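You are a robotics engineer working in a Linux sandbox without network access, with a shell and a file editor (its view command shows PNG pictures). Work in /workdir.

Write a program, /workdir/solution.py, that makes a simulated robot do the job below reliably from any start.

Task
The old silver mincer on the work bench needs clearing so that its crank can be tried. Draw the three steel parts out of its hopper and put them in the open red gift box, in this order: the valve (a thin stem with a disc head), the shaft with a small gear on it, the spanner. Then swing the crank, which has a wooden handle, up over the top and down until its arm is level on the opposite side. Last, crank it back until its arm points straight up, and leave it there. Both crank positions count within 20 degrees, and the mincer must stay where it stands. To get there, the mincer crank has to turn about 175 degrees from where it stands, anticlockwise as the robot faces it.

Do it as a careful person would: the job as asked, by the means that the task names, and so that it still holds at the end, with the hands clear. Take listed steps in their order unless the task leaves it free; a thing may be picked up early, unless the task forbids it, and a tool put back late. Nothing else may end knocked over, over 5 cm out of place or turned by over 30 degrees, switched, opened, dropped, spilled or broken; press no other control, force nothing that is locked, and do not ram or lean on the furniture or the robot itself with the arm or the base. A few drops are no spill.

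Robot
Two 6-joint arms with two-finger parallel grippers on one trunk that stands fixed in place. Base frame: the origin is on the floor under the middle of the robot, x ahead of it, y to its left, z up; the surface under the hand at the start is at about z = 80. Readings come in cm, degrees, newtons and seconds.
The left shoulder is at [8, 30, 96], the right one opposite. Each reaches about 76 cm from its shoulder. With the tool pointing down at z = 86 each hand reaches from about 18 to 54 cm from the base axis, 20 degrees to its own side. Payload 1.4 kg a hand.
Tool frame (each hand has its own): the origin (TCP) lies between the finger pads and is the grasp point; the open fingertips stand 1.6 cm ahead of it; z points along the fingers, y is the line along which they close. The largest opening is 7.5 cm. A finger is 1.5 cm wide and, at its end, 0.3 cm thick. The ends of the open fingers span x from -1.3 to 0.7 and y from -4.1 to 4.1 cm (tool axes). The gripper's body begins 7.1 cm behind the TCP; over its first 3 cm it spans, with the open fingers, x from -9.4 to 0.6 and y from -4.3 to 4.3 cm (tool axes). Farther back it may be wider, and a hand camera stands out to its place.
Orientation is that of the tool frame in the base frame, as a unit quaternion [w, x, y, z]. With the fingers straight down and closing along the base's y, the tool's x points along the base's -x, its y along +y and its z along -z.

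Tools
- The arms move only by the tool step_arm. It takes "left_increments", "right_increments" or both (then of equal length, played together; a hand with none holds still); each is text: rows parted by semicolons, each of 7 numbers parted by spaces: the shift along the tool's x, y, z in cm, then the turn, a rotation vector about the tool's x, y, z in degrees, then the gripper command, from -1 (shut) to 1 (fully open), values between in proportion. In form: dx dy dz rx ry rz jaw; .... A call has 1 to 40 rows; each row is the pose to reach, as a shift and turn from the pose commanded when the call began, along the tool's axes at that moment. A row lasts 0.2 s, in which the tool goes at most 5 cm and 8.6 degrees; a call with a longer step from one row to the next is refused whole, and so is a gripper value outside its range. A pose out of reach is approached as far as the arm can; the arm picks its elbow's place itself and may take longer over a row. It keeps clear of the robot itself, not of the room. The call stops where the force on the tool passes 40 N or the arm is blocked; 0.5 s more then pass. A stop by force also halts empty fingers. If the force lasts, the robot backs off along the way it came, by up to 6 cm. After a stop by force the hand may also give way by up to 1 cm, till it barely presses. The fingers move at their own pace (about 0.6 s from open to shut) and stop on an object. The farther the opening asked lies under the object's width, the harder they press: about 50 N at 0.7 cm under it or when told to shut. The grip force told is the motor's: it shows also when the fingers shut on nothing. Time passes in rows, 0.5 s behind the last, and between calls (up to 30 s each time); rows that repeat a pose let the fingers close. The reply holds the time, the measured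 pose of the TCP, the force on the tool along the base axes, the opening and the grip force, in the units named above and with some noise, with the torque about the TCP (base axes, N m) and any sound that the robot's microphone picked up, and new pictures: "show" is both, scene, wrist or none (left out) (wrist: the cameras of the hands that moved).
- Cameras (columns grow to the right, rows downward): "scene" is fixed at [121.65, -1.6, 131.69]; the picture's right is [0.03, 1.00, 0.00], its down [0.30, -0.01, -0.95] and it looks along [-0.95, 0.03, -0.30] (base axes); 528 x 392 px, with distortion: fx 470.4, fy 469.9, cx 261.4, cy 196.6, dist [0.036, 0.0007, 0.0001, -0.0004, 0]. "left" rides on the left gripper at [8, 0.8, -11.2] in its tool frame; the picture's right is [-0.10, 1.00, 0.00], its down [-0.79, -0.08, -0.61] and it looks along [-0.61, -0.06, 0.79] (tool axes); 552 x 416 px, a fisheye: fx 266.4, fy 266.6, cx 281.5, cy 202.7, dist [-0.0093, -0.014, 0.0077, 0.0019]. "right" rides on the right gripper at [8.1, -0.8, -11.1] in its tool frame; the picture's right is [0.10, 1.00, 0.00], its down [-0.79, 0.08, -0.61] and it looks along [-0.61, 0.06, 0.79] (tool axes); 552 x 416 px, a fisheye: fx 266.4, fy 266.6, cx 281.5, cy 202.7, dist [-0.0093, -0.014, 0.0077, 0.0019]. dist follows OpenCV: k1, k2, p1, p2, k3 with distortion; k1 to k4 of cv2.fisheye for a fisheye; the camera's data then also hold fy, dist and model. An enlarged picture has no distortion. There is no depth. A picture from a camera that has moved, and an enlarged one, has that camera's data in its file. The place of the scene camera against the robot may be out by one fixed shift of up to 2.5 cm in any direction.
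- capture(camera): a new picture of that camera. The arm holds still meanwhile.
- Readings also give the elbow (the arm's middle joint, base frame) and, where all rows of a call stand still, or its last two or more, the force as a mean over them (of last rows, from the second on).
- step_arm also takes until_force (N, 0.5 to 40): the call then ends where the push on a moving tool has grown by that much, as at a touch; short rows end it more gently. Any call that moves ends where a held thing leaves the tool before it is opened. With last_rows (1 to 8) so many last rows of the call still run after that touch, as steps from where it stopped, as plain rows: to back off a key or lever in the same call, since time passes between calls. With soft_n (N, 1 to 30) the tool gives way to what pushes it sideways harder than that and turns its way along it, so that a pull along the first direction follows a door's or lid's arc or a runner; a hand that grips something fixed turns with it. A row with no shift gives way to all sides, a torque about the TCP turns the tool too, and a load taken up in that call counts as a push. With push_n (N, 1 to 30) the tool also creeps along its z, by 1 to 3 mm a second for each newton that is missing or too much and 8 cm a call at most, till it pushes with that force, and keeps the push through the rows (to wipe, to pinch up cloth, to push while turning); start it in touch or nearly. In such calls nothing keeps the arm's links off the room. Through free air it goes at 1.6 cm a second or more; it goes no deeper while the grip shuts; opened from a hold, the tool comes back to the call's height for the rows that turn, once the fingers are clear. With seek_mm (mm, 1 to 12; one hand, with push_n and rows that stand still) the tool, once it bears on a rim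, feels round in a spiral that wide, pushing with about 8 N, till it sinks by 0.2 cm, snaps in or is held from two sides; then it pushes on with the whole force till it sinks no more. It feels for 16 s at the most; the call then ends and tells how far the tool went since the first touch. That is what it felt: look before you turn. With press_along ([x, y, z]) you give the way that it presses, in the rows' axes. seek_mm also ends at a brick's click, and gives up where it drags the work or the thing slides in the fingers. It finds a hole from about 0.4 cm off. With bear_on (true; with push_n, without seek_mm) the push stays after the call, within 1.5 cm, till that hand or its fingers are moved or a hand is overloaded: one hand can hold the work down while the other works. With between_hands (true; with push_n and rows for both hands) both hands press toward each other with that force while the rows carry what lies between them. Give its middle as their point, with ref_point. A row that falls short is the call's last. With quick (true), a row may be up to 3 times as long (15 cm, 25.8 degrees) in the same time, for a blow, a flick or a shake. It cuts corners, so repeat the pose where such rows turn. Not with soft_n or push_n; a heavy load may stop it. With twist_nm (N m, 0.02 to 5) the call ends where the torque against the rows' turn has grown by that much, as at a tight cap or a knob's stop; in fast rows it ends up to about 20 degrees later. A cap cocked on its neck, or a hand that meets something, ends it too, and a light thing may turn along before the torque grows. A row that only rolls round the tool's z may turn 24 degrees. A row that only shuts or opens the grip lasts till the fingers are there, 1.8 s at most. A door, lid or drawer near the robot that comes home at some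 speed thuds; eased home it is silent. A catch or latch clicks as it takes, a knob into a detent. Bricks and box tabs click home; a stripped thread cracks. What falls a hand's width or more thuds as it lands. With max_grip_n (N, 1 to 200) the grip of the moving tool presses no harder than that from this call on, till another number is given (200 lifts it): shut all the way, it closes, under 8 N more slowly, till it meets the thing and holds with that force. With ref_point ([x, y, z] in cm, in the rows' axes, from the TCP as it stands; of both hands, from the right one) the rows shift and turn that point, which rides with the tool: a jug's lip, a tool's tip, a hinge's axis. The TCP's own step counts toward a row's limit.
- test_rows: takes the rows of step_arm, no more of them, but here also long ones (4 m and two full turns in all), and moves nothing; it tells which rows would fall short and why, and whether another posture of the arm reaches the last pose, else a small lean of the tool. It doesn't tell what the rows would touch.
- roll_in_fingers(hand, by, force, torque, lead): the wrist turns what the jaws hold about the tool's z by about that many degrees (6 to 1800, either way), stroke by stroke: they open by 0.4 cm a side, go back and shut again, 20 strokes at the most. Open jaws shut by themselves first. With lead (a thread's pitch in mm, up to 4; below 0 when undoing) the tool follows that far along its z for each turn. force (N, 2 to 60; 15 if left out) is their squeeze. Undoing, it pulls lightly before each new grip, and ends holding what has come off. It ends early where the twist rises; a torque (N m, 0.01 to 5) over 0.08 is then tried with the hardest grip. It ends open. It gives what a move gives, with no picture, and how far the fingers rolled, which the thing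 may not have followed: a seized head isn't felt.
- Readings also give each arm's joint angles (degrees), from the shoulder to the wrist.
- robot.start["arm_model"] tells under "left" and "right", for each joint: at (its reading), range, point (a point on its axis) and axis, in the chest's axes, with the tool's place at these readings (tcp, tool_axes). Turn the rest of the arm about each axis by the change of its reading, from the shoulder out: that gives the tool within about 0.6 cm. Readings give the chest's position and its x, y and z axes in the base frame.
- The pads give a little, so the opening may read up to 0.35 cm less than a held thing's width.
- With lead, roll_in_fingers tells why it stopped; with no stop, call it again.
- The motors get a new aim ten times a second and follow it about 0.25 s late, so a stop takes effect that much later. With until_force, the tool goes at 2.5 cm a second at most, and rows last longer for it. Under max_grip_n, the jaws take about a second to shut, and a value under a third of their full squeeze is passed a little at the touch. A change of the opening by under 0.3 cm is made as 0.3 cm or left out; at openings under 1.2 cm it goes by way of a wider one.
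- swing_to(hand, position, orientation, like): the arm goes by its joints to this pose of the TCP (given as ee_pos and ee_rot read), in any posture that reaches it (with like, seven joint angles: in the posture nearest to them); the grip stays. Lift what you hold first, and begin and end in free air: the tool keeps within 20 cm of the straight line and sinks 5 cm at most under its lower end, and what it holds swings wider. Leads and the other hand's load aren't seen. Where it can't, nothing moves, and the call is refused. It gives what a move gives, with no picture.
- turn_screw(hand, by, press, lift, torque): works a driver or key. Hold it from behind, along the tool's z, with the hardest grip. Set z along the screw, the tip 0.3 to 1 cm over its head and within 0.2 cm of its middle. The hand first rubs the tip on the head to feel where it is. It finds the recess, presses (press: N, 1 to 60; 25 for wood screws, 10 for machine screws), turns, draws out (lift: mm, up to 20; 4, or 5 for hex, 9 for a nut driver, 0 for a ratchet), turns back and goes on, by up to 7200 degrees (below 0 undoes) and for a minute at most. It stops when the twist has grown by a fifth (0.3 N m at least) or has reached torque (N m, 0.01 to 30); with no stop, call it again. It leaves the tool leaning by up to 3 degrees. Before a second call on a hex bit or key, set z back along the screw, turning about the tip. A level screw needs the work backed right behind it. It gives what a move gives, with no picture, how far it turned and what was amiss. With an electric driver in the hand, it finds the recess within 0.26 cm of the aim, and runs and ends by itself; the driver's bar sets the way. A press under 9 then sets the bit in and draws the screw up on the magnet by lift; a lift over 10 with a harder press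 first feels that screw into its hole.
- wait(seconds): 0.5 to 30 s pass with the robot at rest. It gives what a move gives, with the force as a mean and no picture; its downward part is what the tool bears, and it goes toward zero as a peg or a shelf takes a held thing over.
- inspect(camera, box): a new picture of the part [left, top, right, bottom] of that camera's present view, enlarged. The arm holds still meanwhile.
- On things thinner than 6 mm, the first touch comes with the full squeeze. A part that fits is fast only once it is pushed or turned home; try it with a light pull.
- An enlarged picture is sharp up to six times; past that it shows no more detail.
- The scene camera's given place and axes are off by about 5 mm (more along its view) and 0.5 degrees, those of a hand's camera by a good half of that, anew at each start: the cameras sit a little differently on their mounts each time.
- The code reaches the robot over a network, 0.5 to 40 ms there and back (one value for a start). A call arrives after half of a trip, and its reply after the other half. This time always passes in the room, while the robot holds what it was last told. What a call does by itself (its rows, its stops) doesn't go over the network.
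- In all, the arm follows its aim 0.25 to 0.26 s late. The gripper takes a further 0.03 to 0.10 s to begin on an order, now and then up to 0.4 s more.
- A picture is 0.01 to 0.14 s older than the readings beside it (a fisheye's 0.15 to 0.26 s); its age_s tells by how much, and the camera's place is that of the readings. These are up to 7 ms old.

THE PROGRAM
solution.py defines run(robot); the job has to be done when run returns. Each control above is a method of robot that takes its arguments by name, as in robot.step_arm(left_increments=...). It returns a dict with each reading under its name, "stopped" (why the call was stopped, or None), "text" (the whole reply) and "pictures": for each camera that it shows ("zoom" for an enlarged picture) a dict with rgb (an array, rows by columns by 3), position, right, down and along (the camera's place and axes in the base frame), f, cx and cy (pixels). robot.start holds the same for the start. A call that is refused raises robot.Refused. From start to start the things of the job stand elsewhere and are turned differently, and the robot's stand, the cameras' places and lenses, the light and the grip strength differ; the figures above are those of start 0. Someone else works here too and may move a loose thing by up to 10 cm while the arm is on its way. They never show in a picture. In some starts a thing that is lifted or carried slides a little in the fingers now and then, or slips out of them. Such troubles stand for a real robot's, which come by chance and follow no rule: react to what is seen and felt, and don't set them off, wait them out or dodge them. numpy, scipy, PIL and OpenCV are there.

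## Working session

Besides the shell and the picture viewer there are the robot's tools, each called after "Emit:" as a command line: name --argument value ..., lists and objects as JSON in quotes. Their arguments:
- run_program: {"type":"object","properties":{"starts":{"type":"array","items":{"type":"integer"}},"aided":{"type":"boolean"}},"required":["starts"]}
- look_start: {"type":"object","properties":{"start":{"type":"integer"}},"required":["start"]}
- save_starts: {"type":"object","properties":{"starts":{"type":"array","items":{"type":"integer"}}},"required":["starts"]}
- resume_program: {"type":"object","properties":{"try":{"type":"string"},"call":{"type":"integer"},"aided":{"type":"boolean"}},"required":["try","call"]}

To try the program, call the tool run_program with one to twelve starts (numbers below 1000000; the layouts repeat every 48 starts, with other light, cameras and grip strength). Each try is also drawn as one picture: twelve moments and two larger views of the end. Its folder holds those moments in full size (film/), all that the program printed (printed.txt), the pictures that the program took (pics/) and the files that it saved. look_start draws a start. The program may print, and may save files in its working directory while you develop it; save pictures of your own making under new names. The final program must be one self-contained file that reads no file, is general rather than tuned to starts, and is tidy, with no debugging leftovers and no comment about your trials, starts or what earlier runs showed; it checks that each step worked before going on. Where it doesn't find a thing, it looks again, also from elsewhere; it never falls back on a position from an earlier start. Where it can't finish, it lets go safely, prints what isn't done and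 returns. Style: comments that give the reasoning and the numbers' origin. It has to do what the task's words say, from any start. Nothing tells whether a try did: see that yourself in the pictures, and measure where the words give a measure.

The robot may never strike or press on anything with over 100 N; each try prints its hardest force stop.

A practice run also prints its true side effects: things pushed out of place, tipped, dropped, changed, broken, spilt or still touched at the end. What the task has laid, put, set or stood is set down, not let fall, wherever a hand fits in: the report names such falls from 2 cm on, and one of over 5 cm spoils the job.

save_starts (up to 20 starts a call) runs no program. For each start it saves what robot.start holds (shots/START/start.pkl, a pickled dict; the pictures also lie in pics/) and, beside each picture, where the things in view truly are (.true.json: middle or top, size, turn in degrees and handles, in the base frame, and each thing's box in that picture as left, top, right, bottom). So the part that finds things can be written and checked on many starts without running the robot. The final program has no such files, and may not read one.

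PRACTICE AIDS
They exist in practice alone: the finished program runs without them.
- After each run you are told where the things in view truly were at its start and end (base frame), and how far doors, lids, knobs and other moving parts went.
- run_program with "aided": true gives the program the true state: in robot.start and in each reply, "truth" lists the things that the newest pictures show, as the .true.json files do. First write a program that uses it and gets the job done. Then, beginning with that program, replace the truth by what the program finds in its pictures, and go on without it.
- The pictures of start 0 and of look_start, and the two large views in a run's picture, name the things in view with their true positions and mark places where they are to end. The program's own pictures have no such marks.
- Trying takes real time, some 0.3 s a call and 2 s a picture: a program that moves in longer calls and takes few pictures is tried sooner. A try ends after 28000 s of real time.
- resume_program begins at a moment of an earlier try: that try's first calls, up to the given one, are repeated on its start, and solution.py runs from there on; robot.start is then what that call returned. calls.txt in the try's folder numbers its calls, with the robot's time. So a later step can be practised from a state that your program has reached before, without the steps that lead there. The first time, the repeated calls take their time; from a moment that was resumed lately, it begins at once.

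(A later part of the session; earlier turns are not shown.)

Emit:
run_program --starts '[55,110,117,119,120,125,22,23,40,122]' --aided true

```text
start 55: the program ran to its end; ended at 300 s after 233 calls; force stops 0; side effects: none; picture: runs/027_start55/film.png
truly, at the start (base frame, cm): engine valve middle [68.3, 0.3, 97.8], turned 65.0 degrees; gift box middle [66.6, -37.0, 84.8], turned 175.0 degrees; pinion shaft middle [64.8, -3.2, 98.0], turned 65.0 degrees; old spanner middle [67.0, 0.2, 97.5], turned 65.0 degrees; mincer crank middle [57.6, -11.6, 91.9], turned to -56.8 degrees (shut 0.0, open 360.0); strap drawer middle [60.7, -35.0, 66.9], slid to 0.0 (shut 0.0, open 32.0); tag drawer middle [60.7, 15.5, 66.9], slid to 0.0 (shut 0.0, open 32.0); ribbon bracelet middle [72.5, 24.0, 81.1], turned -90.0 degrees; leather key fob middle [75.0, -30.9, 80.3], turned -90.0 degrees; brown fob key ring middle [75.0, -26.8, 80.3], turned to -0.1 degrees (shut -120.0, open 120.0); care card middle [73.5, -17.2, 80.1], turned -90.0 degrees; sponge middle [75.0, 40.0, 81.6]; mincer ornament middle [70.8, -0.1, 87.8], turned 90.0 degrees; corded bracelet middle [75.0, -49.0, 80.8], turned -90.0 degrees; leather key fob middle [81.5, -30.9, 80.3], turned -90.0 degrees; mincer ring nut middle [72.3, 0.1, 90.7], turned to 0.0 degrees (shut 0.0, open 120.0)
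truly, at the end (base frame, cm): engine valve middle [67.2, -37.2, 81.4], turned 49.0 degrees; gift box middle [66.6, -37.0, 84.8], turned 175.0 degrees; mincer crank middle [57.5, 0.3, 102.4], turned to 27.3 degrees (shut 0.0, open 360.0); ribbon bracelet middle [72.5, 24.0, 81.1], turned -90.0 degrees; corded bracelet middle [75.0, -49.0, 80.8], turned -90.0 degrees; sponge middle [75.0, 40.0, 81.6]; mincer ornament middle [70.7, -0.2, 87.8], turned 89.0 degrees; leather key fob middle [75.0, -30.9, 80.3], turned -90.0 degrees; mincer ring nut middle [72.3, 0.0, 90.7], turned to 0.0 degrees (shut 0.0, open 120.0); brown fob key ring middle [75.0, -26.8, 80.3], turned to -0.1 degrees (shut -120.0, open 120.0); strap drawer middle [60.7, -35.0, 66.9], slid to 0.0 (shut 0.0, open 32.0)
truly, parts that move: mincer crank turns from 0 (shut) to 360 (open) degrees: -56.8 at the start, -57.2 to 112.7 on the way, 27.3 at the end; strap drawer slides from 0 (shut) to 320 (open) mm: 0 at the start, 0 to 0 on the way, 0 at the end; tag drawer slides from 0 (shut) to 320 (open) mm: 0 at the start, 0 to 0 on the way, 0 at the end; brown fob key ring turns from -120 (shut) to 120 (open) degrees: -0.1 at the start, -0.1 to -0.1 on the way, -0.1 at the end; mincer ring nut turns from 0 (shut) to 120 (open) degrees: 0 at the start, 0 to 0 on the way, 0 at the end; brown fob rivet slides from 0 (shut) to 3 (open) mm: 0 at the start, 0 to 0 on the way, 0 at the end; press ram slides from 0 (shut) to 30 (open) mm: 0 at the start, 0 to 0 on the way, 0 at the end; press lever turns from 0 (shut) to 63 (open) degrees: -0 at the start, -0 to -0 on the way, -0 at the end
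Done: the three parts are in the gift box, and the crank has been over and stands upright.

start 110: the program ran to its end; ended at 295 s after 224 calls; force stops 0; side effects: none; picture: runs/027_start110/film.png
truly, at the start (base frame, cm): engine valve middle [63.3, 5.3, 97.8], turned 65.0 degrees; gift box middle [58.1, -31.2, 84.8], turned 13.0 degrees; pinion shaft middle [59.8, 1.8, 98.0], turned 65.0 degrees; old spanner middle [62.0, 5.2, 97.5], turned 65.0 degrees; mincer crank middle [52.6, -6.6, 91.9], turned to -56.8 degrees (shut 0.0, open 360.0); strap drawer middle [55.7, -30.0, 66.9], slid to 0.0 (shut 0.0, open 32.0); tag drawer middle [55.7, 20.5, 66.9], slid to 0.0 (shut 0.0, open 32.0); ribbon bracelet middle [67.5, 29.0, 81.1], turned -90.0 degrees; leather key fob middle [70.0, -25.9, 80.3], turned -90.0 degrees; brown fob key ring middle [70.0, -21.8, 80.3], turned to -0.1 degrees (shut -120.0, open 120.0); mincer ornament middle [65.8, 4.9, 87.8], turned 90.0 degrees; corded bracelet middle [70.0, -44.0, 80.8], turned -90.0 degrees; sponge middle [70.0, 45.0, 81.6]; care card middle [68.5, -12.2, 80.1], turned -90.0 degrees; mincer ring nut middle [67.3, 5.1, 90.7], turned to 0.0 degrees (shut 0.0, open 120.0); leather key fob middle [76.5, -25.9, 80.3], turned -90.0 degrees
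truly, at the end (base frame, cm): engine valve middle [57.4, -33.8, 81.4], turned 49.0 degrees; gift box middle [58.2, -31.4, 84.8], turned 13.0 degrees; pinion shaft middle [58.7, -32.1, 81.5], turned 91.0 degrees; old spanner middle [57.7, -29.4, 81.3], turned 18.0 degrees; mincer crank middle [52.5, 5.5, 102.4], turned to 28.2 degrees (shut 0.0, open 360.0); ribbon bracelet middle [67.5, 29.0, 81.1], turned -90.0 degrees; mincer ornament middle [65.7, 4.8, 87.8], turned 88.0 degrees; corded bracelet middle [70.0, -44.0, 80.8], turned -90.0 degrees; mincer ring nut middle [67.3, 4.9, 90.7], turned to 0.0 degrees (shut 0.0, open 120.0); sponge middle [70.0, 45.0, 81.6]; leather key fob middle [70.0, -25.9, 80.3], turned -90.0 degrees; leather strap middle [66.5, -65.0, 80.2], turned -92.0 degrees; brown fob key ring middle [70.0, -21.8, 80.3], turned to -0.1 degrees (shut -120.0, open 120.0); tag drawer middle [55.7, 20.5, 66.9], slid to 0.0 (shut 0.0, open 32.0); strap drawer middle [55.7, -30.0, 66.9], slid to 0.0 (shut 0.0, open 32.0)
truly, parts that move: mincer crank turns from 0 (shut) to 360 (open) degrees: -56.8 at the start, -57.3 to 116 on the way, 28.2 at the end; strap drawer slides from 0 (shut) to 320 (open) mm: 0 at the start, 0 to 0 on the way, 0 at the end; tag drawer slides from 0 (shut) to 320 (open) mm: 0 at the start, 0 to 0 on the way, 0 at the end; brown fob key ring turns from -120 (shut) to 120 (open) degrees: -0.1 at the start, -0.1 to -0.1 on the way, -0.1 at the end; mincer ring nut turns from 0 (shut) to 120 (open) degrees: 0 at the start, 0 to 0 on the way, 0 at the end; press lever turns from 0 (shut) to 63 (open) degrees: -0 at the start, -0 to -0 on the way, -0 at the end; press ram slides from 0 (shut) to 30 (open) mm: 0 at the start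, 0 to 0 on the way, 0 at the end; teal fob rivet slides from 0 (shut) to 3 (open) mm: 0 at the start, 0 to 0 on the way, 0 at the end
Done: the three parts are in the gift box, and the crank has been over and stands upright.

start 117: the program ran to its end; ended at 309 s after 237 calls; force stops 0; side effects: none; picture: runs/027_start117/film.png
truly, at the start (base frame, cm): engine valve middle [73.3, 5.3, 97.8], turned 65.0 degrees; gift box middle [54.3, -17.8, 84.8], turned 21.0 degrees; pinion shaft middle [69.8, 1.8, 98.0], turned 65.0 degrees; old spanner middle [72.0, 5.2, 97.5], turned 65.0 degrees; mincer crank middle [62.6, -6.6, 91.9], turned to -56.8 degrees (shut 0.0, open 360.0); strap drawer middle [65.7, -30.0, 66.9], slid to 0.0 (shut 0.0, open 32.0); tag drawer middle [65.7, 20.5, 66.9], slid to 0.0 (shut 0.0, open 32.0); ribbon bracelet middle [77.5, 29.0, 81.1], turned -90.0 degrees; leather key fob middle [80.0, -25.9, 80.3], turned -90.0 degrees; mincer ornament middle [75.8, 4.9, 87.8], turned 90.0 degrees; sponge middle [80.0, 45.0, 81.6]; care card middle [78.5, -12.2, 80.1], turned -90.0 degrees; corded bracelet middle [80.0, -44.0, 80.8], turned -90.0 degrees
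truly, at the end (base frame, cm): engine valve middle [54.7, -19.1, 81.4], turned 58.0 degrees; gift box middle [54.3, -17.7, 84.8], turned 20.0 degrees; pinion shaft middle [52.3, -17.1, 81.6], turned -95.0 degrees; mincer crank middle [62.5, 5.6, 102.4], turned to 27.9 degrees (shut 0.0, open 360.0); ribbon bracelet middle [77.5, 29.0, 81.1], turned -90.0 degrees; mincer ornament middle [75.7, 4.7, 87.8], turned 88.0 degrees; mincer ring nut middle [77.2, 4.8, 90.7], turned to 0.0 degrees (shut 0.0, open 120.0); corded bracelet middle [80.0, -44.0, 80.8], turned -90.0 degrees; sponge middle [80.0, 45.0, 81.6]; leather key fob middle [80.0, -25.9, 80.3], turned -90.0 degrees; leather strap middle [76.5, -65.0, 80.2], turned -92.0 degrees; tag drawer middle [65.7, 20.5, 66.9], slid to 0.0 (shut 0.0, open 32.0); box lid middle [89.2, 26.0, 83.2], turned -86.0 degrees
truly, parts that move: mincer crank turns from 0 (shut) to 360 (open) degrees: -56.8 at the start, -57.4 to 117.6 on the way, 27.9 at the end; strap drawer slides from 0 (shut) to 320 (open) mm: 0 at the start, 0 to 0 on the way, 0 at the end; tag drawer slides from 0 (shut) to 320 (open) mm: 0 at the start, 0 to 0 on the way, 0 at the end; mincer ring nut turns from 0 (shut) to 120 (open) degrees: 0 at the start, 0 to 0 on the way, 0 at the end; brown fob key ring turns from -120 (shut) to 120 (open) degrees: -0.1 at the start, -0.1 to -0.1 on the way, -0.1 at the end; teal fob rivet slides from 0 (shut) to 3 (open) mm: 0 at the start, 0 to 0 on the way, 0 at the end; brown fob rivet slides from 0 (shut) to 3 (open) mm: 0 at the start, 0 to 0 on the way, 0 at the end; teal fob key ring turns from -120 (shut) to 120 (open) degrees: -0.1 at the start, -0.1 to -0.1 on the way, -0.1 at the end
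Done: the three parts are in the gift box, and the crank has been over and stands upright.

start 119: the program ran to its end; ended at 317 s after 230 calls; force stops 0; side effects: none; picture: runs/027_start119/film.png
truly, at the start (base frame, cm): engine valve middle [73.3, 5.3, 97.8], turned 65.0 degrees; gift box middle [58.1, -14.7, 84.8], turned -71.0 degrees; pinion shaft middle [69.8, 1.8, 98.0], turned 65.0 degrees; old spanner middle [72.0, 5.2, 97.5], turned 65.0 degrees; mincer crank middle [62.6, -6.6, 91.9], turned to -56.8 degrees (shut 0.0, open 360.0); strap drawer middle [65.7, -30.0, 66.9], slid to 0.0 (shut 0.0, open 32.0); tag drawer middle [65.7, 20.5, 66.9], slid to 0.0 (shut 0.0, open 32.0); ribbon bracelet middle [77.5, 29.0, 81.1], turned -90.0 degrees; leather key fob middle [80.0, -25.9, 80.3], turned -90.0 degrees; mincer ornament middle [75.8, 4.9, 87.8], turned 90.0 degrees; care card middle [78.5, -12.2, 80.1], turned -90.0 degrees; sponge middle [80.0, 45.0, 81.6]
truly, at the end (base frame, cm): engine valve middle [56.3, -13.2, 81.4], turned 145.0 degrees; gift box middle [58.1, -14.7, 84.8], turned -71.0 degrees; mincer crank middle [62.5, 5.4, 102.4], turned to 28.3 degrees (shut 0.0, open 360.0); ribbon bracelet middle [77.5, 29.0, 81.1], turned -90.0 degrees; mincer ornament middle [75.8, 4.8, 87.8], turned 89.0 degrees; corded bracelet middle [80.0, -44.0, 80.8], turned -90.0 degrees; mincer ring nut middle [77.3, 4.9, 90.7], turned to 0.0 degrees (shut 0.0, open 120.0); sponge middle [80.0, 45.0, 81.6]; leather key fob middle [80.0, -25.9, 80.3], turned -90.0 degrees; brown fob key ring middle [80.0, -21.8, 80.3], turned to -0.1 degrees (shut -120.0, open 120.0); leather strap middle [76.5, -65.0, 80.2], turned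 -92.0 degrees; ribbon bracelet middle [87.5, -35.0, 81.2], turned -90.0 degrees; strap drawer middle [65.7, -30.0, 66.9], slid to 0.0 (shut 0.0, open 32.0); tag drawer middle [65.7, 20.5, 66.9], slid to 0.0 (shut 0.0, open 32.0); box lid middle [89.2, 26.0, 83.2], turned -86.0 degrees; leather strap middle [82.0, -63.0, 80.2], turned -90.0 degrees
truly, parts that move: mincer crank turns from 0 (shut) to 360 (open) degrees: -56.8 at the start, -57.3 to 118.8 on the way, 28.3 at the end; strap drawer slides from 0 (shut) to 320 (open) mm: 0 at the start, 0 to 0 on the way, 0 at the end; tag drawer slides from 0 (shut) to 320 (open) mm: 0 at the start, 0 to 0 on the way, 0 at the end; mincer ring nut turns from 0 (shut) to 120 (open) degrees: 0 at the start, 0 to 0 on the way, 0 at the end; brown fob key ring turns from -120 (shut) to 120 (open) degrees: -0.1 at the start, -0.1 to -0.1 on the way, -0.1 at the end; teal fob key ring turns from -120 (shut) to 120 (open) degrees: -0.1 at the start, -0.1 to -0.1 on the way, -0.1 at the end; brown fob rivet slides from 0 (shut) to 3 (open) mm: 0 at the start, 0 to 0 on the way, 0 at the end; cash box key turns from 0 (shut) to 90 (open) degrees: -0 at the start, -0 to -0 on the way, -0 at the end
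Done: the three parts are in the gift box, and the crank has been over and stands upright.

start 120: the program ran to its end; ended at 297 s after 230 calls; force stops 0; side effects: none; picture: runs/027_start120/film.png
truly, at the start (base frame, cm): engine valve middle [63.3, 5.3, 97.8], turned 65.0 degrees; gift box middle [47.2, -22.4, 84.8], turned -153.0 degrees; pinion shaft middle [59.8, 1.8, 98.0], turned 65.0 degrees; old spanner middle [62.0, 5.2, 97.5], turned 65.0 degrees; mincer crank middle [52.6, -6.6, 91.9], turned to -56.8 degrees (shut 0.0, open 360.0); tag drawer middle [55.7, 20.5, 66.9], slid to 0.0 (shut 0.0, open 32.0); ribbon bracelet middle [67.5, 29.0, 81.1], turned -90.0 degrees; strap drawer middle [55.7, -30.0, 66.9], slid to 0.0 (shut 0.0, open 32.0); mincer ornament middle [65.8, 4.9, 87.8], turned 90.0 degrees; sponge middle [70.0, 45.0, 81.6]; mincer ring nut middle [67.3, 5.1, 90.7], turned to 0.0 degrees (shut 0.0, open 120.0); box lid middle [79.2, 26.0, 83.2], turned -86.0 degrees; leather key fob middle [70.0, -25.9, 80.3], turned -90.0 degrees; gift box middle [79.2, 26.0, 81.6], turned -86.0 degrees; brown fob key ring middle [70.0, -21.8, 80.3], turned to -0.1 degrees (shut -120.0, open 120.0); corded bracelet middle [70.0, -44.0, 80.8], turned -90.0 degrees
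truly, at the end (base frame, cm): engine valve middle [47.0, -23.6, 81.4], turned -68.0 degrees; gift box middle [47.2, -22.4, 84.8], turned -153.0 degrees; pinion shaft middle [46.2, -21.7, 81.6], turned -50.0 degrees; old spanner middle [49.7, -26.1, 81.3], turned 8.0 degrees; mincer crank middle [52.5, 5.4, 102.4], turned to 28.2 degrees (shut 0.0, open 360.0); ribbon bracelet middle [67.5, 29.0, 81.1], turned -90.0 degrees; mincer ornament middle [65.8, 4.8, 87.8], turned 89.0 degrees; corded bracelet middle [70.0, -44.0, 80.8], turned -90.0 degrees; mincer ring nut middle [67.3, 5.0, 90.7], turned to 0.0 degrees (shut 0.0, open 120.0); sponge middle [70.0, 45.0, 81.6]; leather key fob middle [70.0, -25.9, 80.3], turned -90.0 degrees; brown fob key ring middle [70.0, -21.8, 80.3], turned to -0.1 degrees (shut -120.0, open 120.0); leather strap middle [66.5, -65.0, 80.2], turned -92.0 degrees; tag drawer middle [55.7, 20.5, 66.9], slid to 0.0 (shut 0.0, open 32.0); ribbon bracelet middle [77.5, -35.0, 81.2], turned -90.0 degrees; strap drawer middle [55.7, -30.0, 66.9], slid to 0.0 (shut 0.0, open 32.0)
truly, parts that move: mincer crank turns from 0 (shut) to 360 (open) degrees: -56.8 at the start, -57.3 to 117.6 on the way, 28.2 at the end; tag drawer slides from 0 (shut) to 320 (open) mm: 0 at the start, 0 to 0 on the way, 0 at the end; strap drawer slides from 0 (shut) to 320 (open) mm: 0 at the start, 0 to 0 on the way, 0 at the end; mincer ring nut turns from 0 (shut) to 120 (open) degrees: 0 at the start, 0 to 0 on the way, 0 at the end; brown fob key ring turns from -120 (shut) to 120 (open) degrees: -0.1 at the start, -0.1 to -0.1 on the way, -0.1 at the end; brown fob rivet slides from 0 (shut) to 3 (open) mm: 0 at the start, 0 to 0 on the way, 0 at the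 end; teal fob key ring turns from -120 (shut) to 120 (open) degrees: -0.1 at the start, -0.1 to -0.1 on the way, -0.1 at the end; teal fob rivet slides from 0 (shut) to 3 (open) mm: 0 at the start, 0 to 0 on the way, 0 at the end
Done: the three parts are in the gift box, and the crank has been over and stands upright.

start 125: the program ran to its end; ended at 295 s after 228 calls; force stops 0; side effects: none; picture: runs/027_start125/film.png
truly, at the start (base frame, cm): engine valve middle [73.3, 10.3, 97.8], turned 65.0 degrees; gift box middle [54.2, -25.1, 84.8], turned 23.0 degrees; pinion shaft middle [69.8, 6.8, 98.0], turned 65.0 degrees; old spanner middle [72.0, 10.2, 97.5], turned 65.0 degrees; mincer crank middle [62.6, -1.6, 91.9], turned to -56.8 degrees (shut 0.0, open 360.0); tag drawer middle [65.7, 25.5, 66.9], slid to 0.0 (shut 0.0, open 32.0); strap drawer middle [65.7, -25.0, 66.9], slid to 0.0 (shut 0.0, open 32.0); mincer ornament middle [75.8, 9.9, 87.8], turned 90.0 degrees; ribbon bracelet middle [77.5, 34.0, 81.1], turned -90.0 degrees; corded bracelet middle [80.0, -39.0, 80.8], turned -90.0 degrees; leather key fob middle [80.0, -20.9, 80.3], turned -90.0 degrees; mincer ring nut middle [77.3, 10.1, 90.7], turned to 0.0 degrees (shut 0.0, open 120.0); brown fob key ring middle [80.0, -16.8, 80.3], turned to -0.1 degrees (shut -120.0, open 120.0)
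truly, at the end (base frame, cm): engine valve middle [53.8, -27.7, 81.4], turned 78.0 degrees; gift box middle [54.2, -25.1, 84.8], turned 23.0 degrees; pinion shaft middle [54.0, -25.3, 81.5], turned 95.0 degrees; old spanner middle [52.8, -21.7, 80.6], turned -59.0 degrees; mincer crank middle [62.5, 10.5, 102.4], turned to 28.4 degrees (shut 0.0, open 360.0); mincer ornament middle [75.7, 9.8, 87.8], turned 89.0 degrees; mincer ring nut middle [77.3, 10.0, 90.7], turned to 0.0 degrees (shut 0.0, open 120.0); ribbon bracelet middle [77.5, 34.0, 81.1], turned -90.0 degrees; corded bracelet middle [80.0, -39.0, 80.8], turned -90.0 degrees; leather strap middle [76.5, -60.0, 80.2], turned -92.0 degrees; sponge middle [80.0, 50.0, 81.6]; tag drawer middle [65.7, 25.5, 66.9], slid to 0.0 (shut 0.0, open 32.0); leather strap middle [82.0, -58.0, 80.2], turned -90.0 degrees; leather key fob middle [80.0, -20.9, 80.3], turned -90.0 degrees; box lid middle [89.2, 31.0, 83.2], turned -86.0 degrees
truly, parts that move: mincer crank turns from 0 (shut) to 360 (open) degrees: -56.8 at the start, -57.2 to 116.7 on the way, 28.4 at the end; tag drawer slides from 0 (shut) to 320 (open) mm: 0 at the start, 0 to 0 on the way, 0 at the end; strap drawer slides from 0 (shut) to 320 (open) mm: 0 at the start, 0 to 0 on the way, 0 at the end; mincer ring nut turns from 0 (shut) to 120 (open) degrees: 0 at the start, 0 to 0 on the way, 0 at the end; brown fob key ring turns from -120 (shut) to 120 (open) degrees: -0.1 at the start, -0.1 to -0.1 on the way, -0.1 at the end; brown fob rivet slides from 0 (shut) to 3 (open) mm: 0 at the start, 0 to 0 on the way, 0 at the end; teal fob key ring turns from -120 (shut) to 120 (open) degrees: -0.1 at the start, -0.1 to -0.1 on the way, -0.1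 at the end; cash box key turns from 0 (shut) to 90 (open) degrees: -0 at the start, -0 to -0 on the way, -0 at the end
Done: the three parts are in the gift box, and the crank has been over and stands upright.

start 22: the program ran to its end; ended at 321 s after 248 calls; force stops 0; side effects: none; picture: runs/027_start22/film.png
truly, at the start (base frame, cm): engine valve middle [73.3, 10.3, 97.8], turned 65.0 degrees; gift box middle [69.2, -24.9, 84.8], turned 168.0 degrees; pinion shaft middle [69.8, 6.8, 98.0], turned 65.0 degrees; old spanner middle [72.0, 10.2, 97.5], turned 65.0 degrees; mincer crank middle [62.6, -1.6, 91.9], turned to -56.8 degrees (shut 0.0, open 360.0); strap drawer middle [65.7, -25.0, 66.9], slid to 0.0 (shut 0.0, open 32.0); tag drawer middle [65.7, 25.5, 66.9], slid to 0.0 (shut 0.0, open 32.0); mincer ornament middle [75.8, 9.9, 87.8], turned 90.0 degrees; ribbon bracelet middle [77.5, 34.0, 81.1], turned -90.0 degrees; leather key fob middle [80.0, -20.9, 80.3], turned -90.0 degrees; mincer ring nut middle [77.3, 10.1, 90.7], turned to 0.0 degrees (shut 0.0, open 120.0)
truly, at the end (base frame, cm): engine valve middle [70.4, -19.9, 81.4], turned 39.0 degrees; gift box middle [69.2, -24.9, 84.8], turned 168.0 degrees; pinion shaft middle [68.9, -21.5, 81.8], turned -32.0 degrees; old spanner middle [73.6, -26.1, 81.3], turned 61.0 degrees; mincer crank middle [62.5, 10.4, 102.4], turned to 28.7 degrees (shut 0.0, open 360.0); mincer ornament middle [75.8, 9.9, 87.8], turned 89.0 degrees; mincer ring nut middle [77.3, 10.0, 90.7], turned to 0.0 degrees (shut 0.0, open 120.0); ribbon bracelet middle [77.5, 34.0, 81.1], turned -90.0 degrees; corded bracelet middle [80.0, -39.0, 80.8], turned -90.0 degrees;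 leather strap middle [76.5, -60.0, 80.2], turned -92.0 degrees; sponge middle [80.0, 50.0, 81.6]; tag drawer middle [65.7, 25.5, 66.9], slid to 0.0 (shut 0.0, open 32.0); leather strap middle [82.0, -58.0, 80.2], turned -90.0 degrees; leather key fob middle [80.0, -20.9, 80.3], turned -90.0 degrees
truly, parts that move: mincer crank turns from 0 (shut) to 360 (open) degrees: -56.8 at the start, -57.3 to 117.1 on the way, 28.7 at the end; strap drawer slides from 0 (shut) to 320 (open) mm: 0 at the start, 0 to 0 on the way, 0 at the end; tag drawer slides from 0 (shut) to 320 (open) mm: 0 at the start, 0 to 0 on the way, 0 at the end; mincer ring nut turns from 0 (shut) to 120 (open) degrees: 0 at the start, 0 to 0 on the way, 0 at the end; brown fob key ring turns from -120 (shut) to 120 (open) degrees: -0.1 at the start, -0.1 to -0.1 on the way, -0.1 at the end; press lever turns from 0 (shut) to 63 (open) degrees: -0 at the start, -0 to -0 on the way, -0 at the end; press ram slides from 0 (shut) to 30 (open) mm: 0 at the start, 0 to 0 on the way, 0 at the end; burnishing wheel turns from 0 (shut) to 360 (open) degrees: -0 at the start, -0 to -0 on the way, -0 at the end
Done: the three parts are in the gift box, and the crank has been over and stands upright.

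start 23: the program ran to its end; ended at 318 s after 232 calls; force stops 0; side effects: none; picture: runs/027_start23/film.png
truly, at the start (base frame, cm): engine valve middle [73.3, 5.3, 97.8], turned 65.0 degrees; gift box middle [58.1, -14.7, 84.8], turned -71.0 degrees; pinion shaft middle [69.8, 1.8, 98.0], turned 65.0 degrees; old spanner middle [72.0, 5.2, 97.5], turned 65.0 degrees; mincer crank middle [62.6, -6.6, 91.9], turned to -56.8 degrees (shut 0.0, open 360.0); strap drawer middle [65.7, -30.0, 66.9], slid to 0.0 (shut 0.0, open 32.0); tag drawer middle [65.7, 20.5, 66.9], slid to 0.0 (shut 0.0, open 32.0); ribbon bracelet middle [77.5, 29.0, 81.1], turned -90.0 degrees; leather key fob middle [80.0, -25.9, 80.3], turned -90.0 degrees; mincer ornament middle [75.8, 4.9, 87.8], turned 90.0 degrees; care card middle [78.5, -12.2, 80.1], turned -90.0 degrees; sponge middle [80.0, 45.0, 81.6]
truly, at the end (base frame, cm): engine valve middle [57.4, -15.3, 81.4], turned -67.0 degrees; gift box middle [58.0, -14.7, 84.8], turned -71.0 degrees; pinion shaft middle [58.4, -16.8, 81.6], turned -77.0 degrees; mincer crank middle [62.5, 5.4, 102.4], turned to 28.1 degrees (shut 0.0, open 360.0); ribbon bracelet middle [77.5, 29.0, 81.1], turned -90.0 degrees; mincer ornament middle [75.7, 4.8, 87.8], turned 89.0 degrees; corded bracelet middle [80.0, -44.0, 80.8], turned -90.0 degrees; mincer ring nut middle [77.3, 4.9, 90.7], turned to 0.0 degrees (shut 0.0, open 120.0); sponge middle [80.0, 45.0, 81.6]; leather key fob middle [80.0, -25.9, 80.3], turned -90.0 degrees; brown fob key ring middle [80.0, -21.8, 80.3], turned to -0.1 degrees (shut -120.0, open 120.0); leather strap middle [76.5, -65.0, 80.2], turned -92.0 degrees; ribbon bracelet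 middle [87.5, -35.0, 81.2], turned -90.0 degrees; strap drawer middle [65.7, -30.0, 66.9], slid to 0.0 (shut 0.0, open 32.0); tag drawer middle [65.7, 20.5, 66.9], slid to 0.0 (shut 0.0, open 32.0); box lid middle [89.2, 26.0, 83.2], turned -86.0 degrees
truly, parts that move: mincer crank turns from 0 (shut) to 360 (open) degrees: -56.8 at the start, -57.4 to 117.5 on the way, 28.1 at the end; strap drawer slides from 0 (shut) to 320 (open) mm: 0 at the start, 0 to 0 on the way, 0 at the end; tag drawer slides from 0 (shut) to 320 (open) mm: 0 at the start, 0 to 0 on the way, 0 at the end; mincer ring nut turns from 0 (shut) to 120 (open) degrees: 0 at the start, 0 to 0 on the way, 0 at the end; brown fob key ring turns from -120 (shut) to 120 (open) degrees: -0.1 at the start, -0.1 to -0.1 on the way, -0.1 at the end; teal fob key ring turns from -120 (shut) to 120 (open) degrees: -0.1 at the start, -0.1 to -0.1 on the way, -0.1 at the end; brown fob rivet slides from 0 (shut) to 3 (open) mm: 0 at the start, 0 to 0 on the way, 0 at the end; cash box key turns from 0 (shut) to 90 (open) degrees: -0 at the start, -0 to -0 on the way, -0 at the end
Done: the three parts are in the gift box, and the crank has been over and stands upright.

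start 40: the program ran to its end; ended at 328 s after 231 calls; force stops 0; side effects: none; picture: runs/027_start40/film.png
truly, at the start (base frame, cm): engine valve middle [63.3, 5.3, 97.8], turned 65.0 degrees; gift box middle [56.0, -14.9, 84.8], turned -180.0 degrees; pinion shaft middle [59.8, 1.8, 98.0], turned 65.0 degrees; old spanner middle [62.0, 5.2, 97.5], turned 65.0 degrees; mincer crank middle [52.6, -6.6, 91.9], turned to -56.8 degrees (shut 0.0, open 360.0); strap drawer middle [55.7, -30.0, 66.9], slid to 0.0 (shut 0.0, open 32.0); tag drawer middle [55.7, 20.5, 66.9], slid to 0.0 (shut 0.0, open 32.0); ribbon bracelet middle [67.5, 29.0, 81.1], turned -90.0 degrees; leather key fob middle [70.0, -25.9, 80.3], turned -90.0 degrees; brown fob key ring middle [70.0, -21.8, 80.3], turned to -0.1 degrees (shut -120.0, open 120.0); mincer ornament middle [65.8, 4.9, 87.8], turned 90.0 degrees; corded bracelet middle [70.0, -44.0, 80.8], turned -90.0 degrees; sponge middle [70.0, 45.0, 81.6]; care card middle [68.5, -12.2, 80.1], turned -90.0 degrees; mincer ring nut middle [67.3, 5.1, 90.7], turned to 0.0 degrees (shut 0.0, open 120.0); leather key fob middle [76.5, -25.9, 80.3], turned -90.0 degrees
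truly, at the end (base frame, cm): engine valve middle [50.8, -14.8, 81.4], turned 173.0 degrees; gift box middle [56.0, -14.9, 84.8], turned -180.0 degrees; mincer crank middle [52.5, 5.5, 102.4], turned to 28.3 degrees (shut 0.0, open 360.0); ribbon bracelet middle [67.5, 29.0, 81.1], turned -90.0 degrees; mincer ornament middle [65.7, 4.8, 87.8], turned 88.0 degrees; corded bracelet middle [70.0, -44.0, 80.8], turned -90.0 degrees; mincer ring nut middle [67.3, 4.9, 90.7], turned to 0.0 degrees (shut 0.0, open 120.0); sponge middle [70.0, 45.0, 81.6]; leather key fob middle [70.0, -25.9, 80.3], turned -90.0 degrees; leather strap middle [66.5, -65.0, 80.2], turned -92.0 degrees; brown fob key ring middle [70.0, -21.8, 80.3], turned to -0.1 degrees (shut -120.0, open 120.0); strap drawer middle [55.7, -30.0, 66.9], slid to 0.0 (shut 0.0, open 32.0); tag drawer middle [55.7, 20.5, 66.9], slid to 0.0 (shut 0.0, open 32.0); ribbon bracelet middle [77.5, -35.0, 81.2], turned -90.0 degrees
truly, parts that move: mincer crank turns from 0 (shut) to 360 (open) degrees: -56.8 at the start, -57.3 to 117.3 on the way, 28.3 at the end; strap drawer slides from 0 (shut) to 320 (open) mm: 0 at the start, 0 to 0 on the way, 0 at the end; tag drawer slides from 0 (shut) to 320 (open) mm: 0 at the start, 0 to 0 on the way, 0 at the end; brown fob key ring turns from -120 (shut) to 120 (open) degrees: -0.1 at the start, -0.1 to -0.1 on the way, -0.1 at the end; mincer ring nut turns from 0 (shut) to 120 (open) degrees: 0 at the start, 0 to 0 on the way, 0 at the end; teal fob key ring turns from -120 (shut) to 120 (open) degrees: -0.1 at the start, -0.1 to -0.1 on the way, -0.1 at the end; brown fob rivet slides from 0 (shut) to 3 (open) mm: 0 at the start, 0 to 0 on the way, 0 at the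 end; teal fob rivet slides from 0 (shut) to 3 (open) mm: 0 at the start, 0 to 0 on the way, 0 at the end
Done: the three parts are in the gift box, and the crank has been over and stands upright.

start 122: the program ran to its end; ended at 301 s after 232 calls; force stops 0; side effects: none; picture: runs/027_start122/film.png
truly, at the start (base frame, cm): engine valve middle [68.3, 0.3, 97.8], turned 65.0 degrees; gift box middle [60.9, -40.7, 84.8], turned 174.0 degrees; pinion shaft middle [64.8, -3.2, 98.0], turned 65.0 degrees; old spanner middle [67.0, 0.2, 97.5], turned 65.0 degrees; mincer crank middle [57.6, -11.6, 91.9], turned to -56.8 degrees (shut 0.0, open 360.0); strap drawer middle [60.7, -35.0, 66.9], slid to 0.0 (shut 0.0, open 32.0); tag drawer middle [60.7, 15.5, 66.9], slid to 0.0 (shut 0.0, open 32.0); ribbon bracelet middle [72.5, 24.0, 81.1], turned -90.0 degrees; leather key fob middle [75.0, -30.9, 80.3], turned -90.0 degrees; sponge middle [75.0, 40.0, 81.6]; care card middle [73.5, -17.2, 80.1], turned -90.0 degrees; mincer ornament middle [70.8, -0.1, 87.8], turned 90.0 degrees; corded bracelet middle [75.0, -49.0, 80.8], turned -90.0 degrees; leather key fob middle [81.5, -30.9, 80.3], turned -90.0 degrees; mincer ring nut middle [72.3, 0.1, 90.7], turned to 0.0 degrees (shut 0.0, open 120.0); ribbon bracelet middle [82.5, -40.0, 81.2], turned -90.0 degrees
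truly, at the end (base frame, cm): engine valve middle [61.0, -40.6, 81.4], turned 35.0 degrees; gift box middle [60.6, -41.0, 84.8], turned 174.0 degrees; pinion shaft middle [59.8, -43.2, 81.6], turned -108.0 degrees; old spanner middle [61.2, -37.1, 80.6], turned -84.0 degrees; mincer crank middle [57.5, 0.7, 102.4], turned to 28.4 degrees (shut 0.0, open 360.0); ribbon bracelet middle [72.5, 24.0, 81.1], turned -90.0 degrees; mincer ornament middle [70.7, -0.3, 87.8], turned 87.0 degrees; sponge middle [75.0, 40.0, 81.6]; corded bracelet middle [75.0, -49.0, 80.8], turned -90.0 degrees; mincer ring nut middle [72.2, -0.2, 90.7], turned to 0.0 degrees (shut 0.0, open 120.0); leather key fob middle [75.0, -30.9, 80.3], turned -90.0 degrees; brown fob key ring middle [75.0, -26.8, 80.3], turned to -0.1 degrees (shut -120.0, open 120.0)
truly, parts that move: mincer crank turns from 0 (shut) to 360 (open) degrees: -56.8 at the start, -57.2 to 117.6 on the way, 28.4 at the end; strap drawer slides from 0 (shut) to 320 (open) mm: 0 at the start, 0 to 0 on the way, 0 at the end; tag drawer slides from 0 (shut) to 320 (open) mm: 0 at the start, 0 to 0 on the way, 0 at the end; mincer ring nut turns from 0 (shut) to 120 (open) degrees: 0 at the start, 0 to 0 on the way, 0 at the end; brown fob key ring turns from -120 (shut) to 120 (open) degrees: -0.1 at the start, -0.1 to -0.1 on the way, -0.1 at the end; press lever turns from 0 (shut) to 63 (open) degrees: -0 at the start, -0 to -0 on the way, -0 at the end; press ram slides from 0 (shut) to 30 (open) mm: 0 at the start, 0 to 0 on the way, 0 at the end; teal fob key ring turns from -120 (shut) to 120 (open) degrees: -0.1 at the start, -0.1 to -0.1 on the way, -0.1 at the end
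Done: the three parts are in the gift box, and the crank has been over and stands upright.
```

```bash
cd /workdir; python dev/sm.py 027
```

```text
== 027_start110
    find_crank 5.9 6.8 36.8 90.9 | laying 0.87 0.88 0.87 0.82 0.78 0.84 0.81 | descend -0.1 0.1 0.1 0.2 -0.0 -0.2 | see_near_end 0.001 0.003 0.013 | dist #49:49 #84:13 #85:21 | search_floor True True False | swing 45>40.7 85>83.7 127>126.1 170>169.0 183>181.9 131>137.6 93>93.1 87>87.7 | push_crank 179.4 90.8
    see_mincer 30(#150 chi2)
    see_held 63(#96 chi31)
== 027_start117
    find_crank 5.7 5.5 45.4 90.4 | laying 0.86 0.83 0.78 0.74 0.67 0.67 | descend 0.0 -0.1 -0.2 -0.0 0.2 -0.1 | see_near_end 0.002 0.002 0.031 | dist #49:42 #86:14 #87:14 | search_floor True False False | swing 55>49.2 94>91.7 134>133.7 177>177.2 183>182.8 133>141.1 97>97.5 87>87.2 | push_crank 180.8 90.5
    see_mincer 30(#154 chi3)
== 027_start119
    find_crank 5.5 5.8 36.9 91.1 | laying -inf 0.61 0.61 0.61 -inf 0.75 0.79 -0.1 0.63 0.67 | descend 0.3 -0.1 0.3 0.1 0.1 0.3 | see_near_end 0.004 0.003 0.009 | dist #52:37 #89:27 #90:23 #126:19 | search_floor True True True | swing 45>40.2 85>83.2 127>126.1 170>170.0 183>182.6 133>139.6 94>95.3 87>87.5 | push_crank 180.6 90.8
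    see_mincer 31(#157 chi2)
    see_held 29(#27 chi14) 31(#63 chi3) 28(#65 chi18) 28(#72 chi27) 49(#102 chi20) 51(#108 chi30) 41(#109 chi26)
== 027_start120
    find_crank 5.8 5.8 36.9 91.3 | laying 0.87 0.89 0.81 0.81 0.76 0.76 | descend 0.2 -0.2 0.2 0.0 0.0 0.2 | see_near_end 0.001 0.016 0.006 | dist #49:45 #86:18 #87:15 | search_floor True True False | swing 45>41.4 85>82.3 125>124.9 168>168.3 183>183.0 133>139.1 95>94.6 87>87.3 | push_crank 181.3 90.1
    see_mincer 30(#154 chi4)
    see_crank 14(#78 chi0)
== 027_start122
   251.5 REACH ['cage_handle', 'g', 'lift_crank', 'grip'] [ 33.83  25.57  85.55  14.77 -45.12 -10.84] ["n't take that pose from this posture; short by 0.0 cm and 4.0 degrees)"]
   256.5 move right lift_crank [ 46.52 -42.   108.  ] err [-0.51  0.1   1.53] 2.6 slack 5.1
    find_crank 5.5 7.3 45.5 91.4 | laying 0.86 0.84 0.81 0.75 0.82 0.78 | descend -0.6 0.7 0.2 -0.0 0.3 -0.1 | see_near_end 0.001 0.001 0.012 | dist #47:42 | search_floor True False False | swing 55>48.8 93>92.4 135>135.0 178>178.3 183>182.7 133>140.8 96>97.2 87>87.8 | push_crank 181.3 90.9
    see_mincer 29(#148 chi8)
    see_held 59(#94 chi21)
== 027_start125
    find_crank 6.5 6.7 28.0 90.7 | laying 0.89 0.82 0.8 0.89 0.79 0.79 | descend -0.2 -0.0 0.4 -0.0 0.2 -0.0 | see_near_end 0.003 0.003 0.01 | dist #47:41 #82:23 #83:20 #117:16 | search_floor True True False | swing 35>31.3 75>72.6 115>115.7 159>157.9 183>182.0 130>138.1 94>94.3 87>87.7 | push_crank 178.4 90.5
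    see_mincer 31(#13 chi0)
    see_held 49(#69 chi21)
== 027_start22
    find_crank 4.7 5.3 29.8 91.6 | laying 0.6 0.39 0.53 0.55 0.44 0.55 0.52 0.34 0.47 | descend 0.4 0.2 -0.2 -0.1 0.4 -0.1 | see_near_end 0.001 0.001 0.01 | dist #47:29 #117:19 | search_floor True False True | swing 35>30.8 78>74.4 117>117.1 160>160.1 183>182.4 133>139.8 95>95.2 87>87.8 | push_crank 180.7 90.6
    see_mincer 30(#148 chi4)
== 027_start23
    find_crank 5.1 5.9 38.2 90.6 | laying -inf 0.61 0.62 0.63 -inf 0.76 0.77 -0.1 0.65 0.65 | descend -0.3 0.1 -0.6 -0.2 0.4 0.1 | see_near_end 0.003 0.001 0.031 | dist #52:40 #89:24 #90:25 #126:18 | search_floor True True True | swing 45>40.2 86>84.5 127>126.6 170>169.9 183>182.5 133>139.7 95>96.1 87>87.6 | push_crank 180.7 90.7
    find_mincer 32(#4 chi2)
    see_mincer 32(#5 chi0) 31(#129 chi1) 26(#157 chi6)
    see_held 59(#27 chi24) 25(#63 chi6) 31(#65 chi26) 57(#67 chi23) 30(#70 chi3) 30(#71 chi14) 28(#72 chi10) 49(#102 chi24) 61(#104 chi21)
== 027_start40
    find_crank 6.2 5.1 42.6 91.5 | laying -inf 0.6 0.6 -inf 0.7 0.69 -0.15 0.59 0.62 | descend 0.1 0.2 0.2 -0.0 0.2 0.4 | see_near_end 0.0 0.006 0.0 | dist #49:44 #86:23 #87:21 #123:11 | search_floor True True False | swing 50>46.2 90>88.3 132>131.8 176>175.5 183>182.3 132>139.3 95>95.0 87>87.4 | push_crank 180.4 90.6
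    see_mincer 32(#126 chi0) 28(#154 chi1)
    see_held 29(#62 chi7) 31(#67 chi6) 30(#69 chi21) 52(#101 chi33) 50(#105 chi48)
== 027_start55
    find_crank 5.1 6.6 46.0 89.8 | laying 0.75 0.75 0.63 0.6 0.61 0.58 | descend 0.2 0.3 0.2 0.2 -0.1 0.1 | see_near_end 0.017 0.007 0.025 | dist #47:21 | search_floor True False False | swing 55>48.6 94>92.6 136>135.1 179>178.2 128>135.1 91>91.4 87>86.6 | push_crank 176.4 89.9
    see_held 61(#27 chi35) 44(#31 chi42) 61(#32 chi24) 32(#60 chi19) 65(#62 chi20)
```

```bash
cd /workdir; awk '/> lift_crank/{p=1} p{print} /NOTE find_crank/{if(p&&c++>0)exit}' runs/027_start122/log.txt | cut -c1-210 | head -60; grep -n "NOTE measure_in_right" runs/027_*/log.txt | cut -c1-160
```

```text
> lift_crank
     236.9 r n1 p [ 52.35 -35.83 105.94] w 5.44/5.5 g 0 F [-0.1  0.6 -1.5] lead [-0.09 -0.13 -1.54  1.01  0.26  0.06]  
     238.8 r n7 p [ 46.87 -16.28 101.9 ] w 5.44/5.5 g 0 F [5.2 1.6 2.7] lead [ 0.32 -0.1   0.01  0.13 -0.63  0.59]  
  move right lift_crank [ 46.59 -16.41 101.21] err [0.28 0.13 0.69] 1.1 slack 7.4
     239.5 r n1 p [ 47.96 -16.36  99.69] w 5.44/5.5 g 0 F [-0.1  0.9  2.8] lead [-0.2   0.74  0.   -0.29  0.34 -0.11]  
  move right come_to_handle [ 48.09 -16.4   99.88] err [-0.13  0.04 -0.19] 0.5 slack 7.8
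  fit 124 see_crank q 0.55 n 104 score 40 d [-0.16 -0.5  -0.86] [ 0.49  0.65 -0.45] chi 2.2 (0.4s)
     241.1 r n3 p [ 52.64 -16.58  95.74] w 5.44/5.5 g 0 F [-6.  -1.2 -0.8] lead [-0.08  0.93 -1.05 -0.22  0.07  0.1 ]  
  move right come_to_handle [ 52.6  -16.51  95.73] err [ 0.04 -0.07  0.01] 0.1 slack 8.8
  fit 126 see_crank q 0.44 n 113 score 32 d [0.29 0.01 0.12] [0.74 0.03 0.13] chi 1.3 (0.5s)
     242.9 r n5 p [ 55.84 -16.45  92.87] w 5.44/5.5 g 0 F [-4.6 -0.9 -0.4] lead [-0.25  0.67 -0.9  -0.21  0.59  0.02]  
  move right come_to_handle [ 55.76 -16.44  92.99] err [ 0.08 -0.01 -0.12] 0.4 slack 9.2
     246.1 r n1 p [ 56.1  -16.36  93.07] w 2.12/0.0 g 13 F [-3.4 -0.4  0.9] lead [-0.12  0.46 -0.29 -0.25  0.18 -0.09]  
> swing right  55
     249.8 r n16 p [ 55.16 -10.62 103.78] w 2.09/0.0 g 12 F [-4.9 -7.8 -3.4] lead [ 0.77  0.66 -2.12 -1.21  1.19  1.12]  
NOTE swing (55, np.float64(48.8))
     251.5 r n1 p [ 55.18 -10.79 103.81] w 6.01/6.0 g 0 F [-0.7  0.2  0.3] lead [ 0.89  0.66 -2.09 -1.31  1.39  1.32]  
REACH ['cage_handle', 'g', 'lift_crank', 'grip'] [ 33.83  25.57  85.55  14.77 -45.12 -10.84] ["n't take that pose from this posture; short by 0.0 cm and 4.0 degrees)"]
     252.8 r n4 p [ 51.05  -8.57 106.22] w 6.01/6.0 g 0 F [7.2 6.1 1.3] lead [-0.51 -4.06  6.38 -6.1   1.94 -0.39]  
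  move right lift_crank [ 50.71  -9.61 105.71] err [0.34 1.04 0.51] 2.1 slack 4.9
     254.0 r n3 p [ 44.54 -12.72 109.31] w 6.01/6.0 g 0 F [4.6 4.4 3.3] lead [-1.03 -2.71  2.73 -1.65  2.06 -0.75]  
  move right lift_crank [ 44.05 -13.57 108.22] err [0.5  0.86 1.09] 1.6 slack 4.5
     256.5 r n10 p [ 46.01 -41.9  109.53] w 6.01/6.0 g 0 F [-3.   2.  -1.6] lead [-1.2   1.51 -0.47 -0.82  2.96 -0.47]  
  move right lift_crank [ 46.52 -42.   108.  ] err [-0.51  0.1   1.53] 2.6 slack 5.1
> find_crank left
  fit 128 see_crank q 0.63 n 72 score 34 d [-0.09  0.64  0.84] [-4.51 -0.27 -0.3 ] chi 2.4 (0.1s)
NOTE find_crank 45.5
     259.5 l n10 p [ 46.1  -10.96 102.8 ] w 7.49/7.5 g 0 F [-4.   7.9  0.2] lead [-0.09  0.6   0.08 -1.34  0.17  0.77]  
  move left come_to_handle [ 46.13 -10.83 102.45] err [-0.04 -0.14  0.35] 0.3 slack 3.3
  fit 130 see_crank q 0.48 n 90 score 29 d [-0.25 -0.3   0.24] [ 0.67 -0.15 -0.2 ] chi 1.4 (0.5s)
     260.9 l n2 p [ 50.98 -10.91 102.47] w 7.49/7.5 g 0 F [-4.7  9.6  0.3] lead [ 0.29  0.43 -0.07  0.37 -0.67  0.38]  
  move left come_to_handle [ 51.08 -10.8  102.4 ] err [-0.1  -0.11  0.07] 0.3 slack 3.9
  fit 132 see_crank q 0.54 n 105 score 38 d [ 0.27  0.76 -0.04] [-0.07  0.42  0.1 ] chi 5.2 (0.4s)
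     262.9 l n5 p [ 55.13 -10.47 102.49] w 7.49/7.5 g 0 F [-5.9  7.1 -0.6] lead [ 0.23  0.53 -0.17  0.42 -0.51 -0.27]  
  move left come_to_handle [ 55.06 -10.56 102.45] err [0.06 0.09 0.04] 0.3 slack 4.4
     267.2 l n1 p [ 55.27 -10.56 102.46] w 2.12/0.0 g 14 F [-2.6  3.   0.5] lead [ 0.11  0.4   0.19 -0.08 -0.02  0.02]  
     268.1 l n1 p [ 55.28 -10.56 102.45] w 4.21/4.2 g 0 F [-2.2  2.5 -0.2] lead [ 0.1   0.38  0.21 -0.07 -0.01  0.02]  
> swing left  93.3794538043385
     271.9 l n16 p [ 54.68   1.55 106.92] w 4.25/4.2 g 1 F [ 6.7 -6.6  0.5] lead [ 0.56 -0.92  0.61  0.42  0.39 -0.15]  
NOTE swing (93, np.float64(92.4))
  fit 134 see_crank q 0.60 n 125 score 52 d [-0.   -0.55  0.43] [ 5.86 -0.07 -0.83] chi 9.3 (0.4s)
> swing left  135.37462040359242
     275.9 l n15 p [ 54.72  12.89 102.77] w 4.21/4.2 g 0 F [ 2.  -1.8 -0.3] lead [ 0.26 -0.61  0.75 -0.23 -0.03 -0.12]  
NOTE swing (135, np.float64(135.0))
  fit 136 see_crank q 0.52 n 122 score 41 d [0.51 0.13 0.84] [ 5.07 -0.51  0.23] chi 7.4 (0.4s)
> swing left  178.4886700434813
     279.9 l n15 p [54.74 18.12 91.37] w 4.21/4.2 g 0 F [-0.3 -1.6  3. ] lead [ 0.08  0.38  0.16  0.15 -0.1  -0.39]  
NOTE swing (178, np.float64(178.3))
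  fit 138 see_crank q 0.47 n 125 score 38 d [0.32 0.57 0.36] [2.82 0.71 0.4 ] chi 3.6 (0.5s)
> swing left  183.0
     281.3 l n2 p [54.72 17.68 90.08] w 4.21/4.2 g 0 F [-1.  -0.8  4.3] lead [ 0.1   0.77  0.12 -0.54 -0.17 -0.61]  
NOTE swing (183, np.float64(182.7))
  fit 140 see_crank q 0.46 n 127 score 39 d [0.06 0.11 0.48] [ 1.28 -0.12 -0.07] chi 0.8 (0.4s)
NOTE push_crank 181.3
> push_crank 90
> swing left  133.2751214784177
     285.6 l n17 p [ 54.91  13.84 101.06] w 4.25/4.2 g 1 F [-0.7  2.6 -4.2] lead [-0.37 -1.1  -0.97 -1.4  -1.36 -0.04]  
NOTE swing (133, np.float64(140.8))
  fit 142 see_crank q 0.47 n 136 score 42 d [ 0.17  0.31 -0.01] [-4.19 -0.92 -0.44] chi 2.9 (0.4s)
> swing left  96.48855800444409
runs/027_start110/log.txt:85:NOTE measure_in_right [ 0.02 -0.07  0.07  0.98  1.31  0.46]
runs/027_start110/log.txt:205:NOTE measure_in_right [ 0.03 -0.31 -0.21 -0.76  0.5   0.25]
runs/027_start110/log.txt:316:NOTE measure_in_right [ 0.01 -0.22 -0.16 -0.29 -0.6  -0.66]
runs/027_start117/log.txt:91:NOTE measure_in_right [-0.    0.01  0.07  0.82  0.45  0.14]
runs/027_start117/log.txt:208:NOTE measure_in_right [ 0.01 -0.22  0.01 -0.24 -0.96 -0.28]
runs/027_start117/log.txt:327:NOTE measure_in_right [-0.02 -0.03 -0.1   0.62 -1.4  -0.97]
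runs/027_start119/log.txt:89:NOTE measure_in_right [ 0.01  0.23  0.2  -0.69  0.07  0.3 ]
runs/027_start119/log.txt:216:NOTE measure_in_right [ 0.02  0.37  0.25  0.25 -0.   -0.07]
runs/027_start119/log.txt:334:NOTE measure_in_right [-0.07  0.4   0.21  0.27 -0.83 -0.28]
runs/027_start120/log.txt:88:NOTE measure_in_right [ 0.   -0.08 -0.23  1.13  2.42  0.89]
runs/027_start120/log.txt:206:NOTE measure_in_right [ 0.   -0.2  -0.67  0.09 -0.81 -0.29]
runs/027_start120/log.txt:322:NOTE measure_in_right [-0.01  0.08 -0.17  0.79 -0.91 -0.75]
runs/027_start122/log.txt:84:NOTE measure_in_right [ 0.01 -0.19  0.08 -0.42 -0.87 -0.25]
runs/027_start122/log.txt:209:NOTE measure_in_right [ 0.01 -0.37 -0.14 -0.8  -1.25 -0.35]
runs/027_start122/log.txt:325:NOTE measure_in_right [ 0.02 -0.34 -0.02 -0.78  0.05 -0.25]
runs/027_start125/log.txt:88:NOTE measure_in_right [ 0.01 -0.29  0.01  0.03  0.65  0.26]
runs/027_start125/log.txt:207:NOTE measure_in_right [ 0.01  0.59 -0.33  0.08  0.13  0.06]
runs/027_start125/log.txt:318:NOTE measure_in_right [-0.02 -0.14 -0.07  0.79 -1.16 -0.55]
runs/027_start22/log.txt:101:NOTE measure_in_right [-0.    0.04 -0.1  -0.63  0.64  0.15]
runs/027_start22/log.txt:223:NOTE measure_in_right [ 0.02 -0.18  0.03 -0.26 -0.73 -0.18]
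runs/027_start22/log.txt:342:NOTE measure_in_right [-0.   -0.28 -0.01  0.56 -0.54 -0.45]
runs/027_start23/log.txt:91:NOTE measure_in_right [-0.02  0.29  0.03 -0.29 -0.27 -0.04]
runs/027_start23/log.txt:222:NOTE measure_in_right [-0.15  0.19 -0.1  -0.28 -1.87 -1.31]
runs/027_start23/log.txt:339:NOTE measure_in_right [-0.06  0.25 -0.11 -0.34 -0.67  0.07]
runs/027_start40/log.txt:91:NOTE measure_in_right [ 0.07 -0.08 -0.06  1.15  0.79  0.58]
runs/027_start40/log.txt:206:NOTE measure_in_right [-0.02 -0.01 -0.03 -0.75 -0.36 -0.13]
runs/027_start40/log.txt:331:NOTE measure_in_right [-0.08  0.02  0.52  1.17 -1.05 -0.97]
runs/027_start55/log.txt:86:NOTE measure_in_right [ 0.01 -0.14 -0.05 -0.62 -0.72 -0.19]
runs/027_start55/log.txt:211:NOTE measure_in_right [ 0.03 -0.3  -0.12 -0.52  0.12  0.24]
runs/027_start55/log.txt:331:NOTE measure_in_right [ 0.01 -0.15 -0.    0.22 -0.46 -0.45]
```

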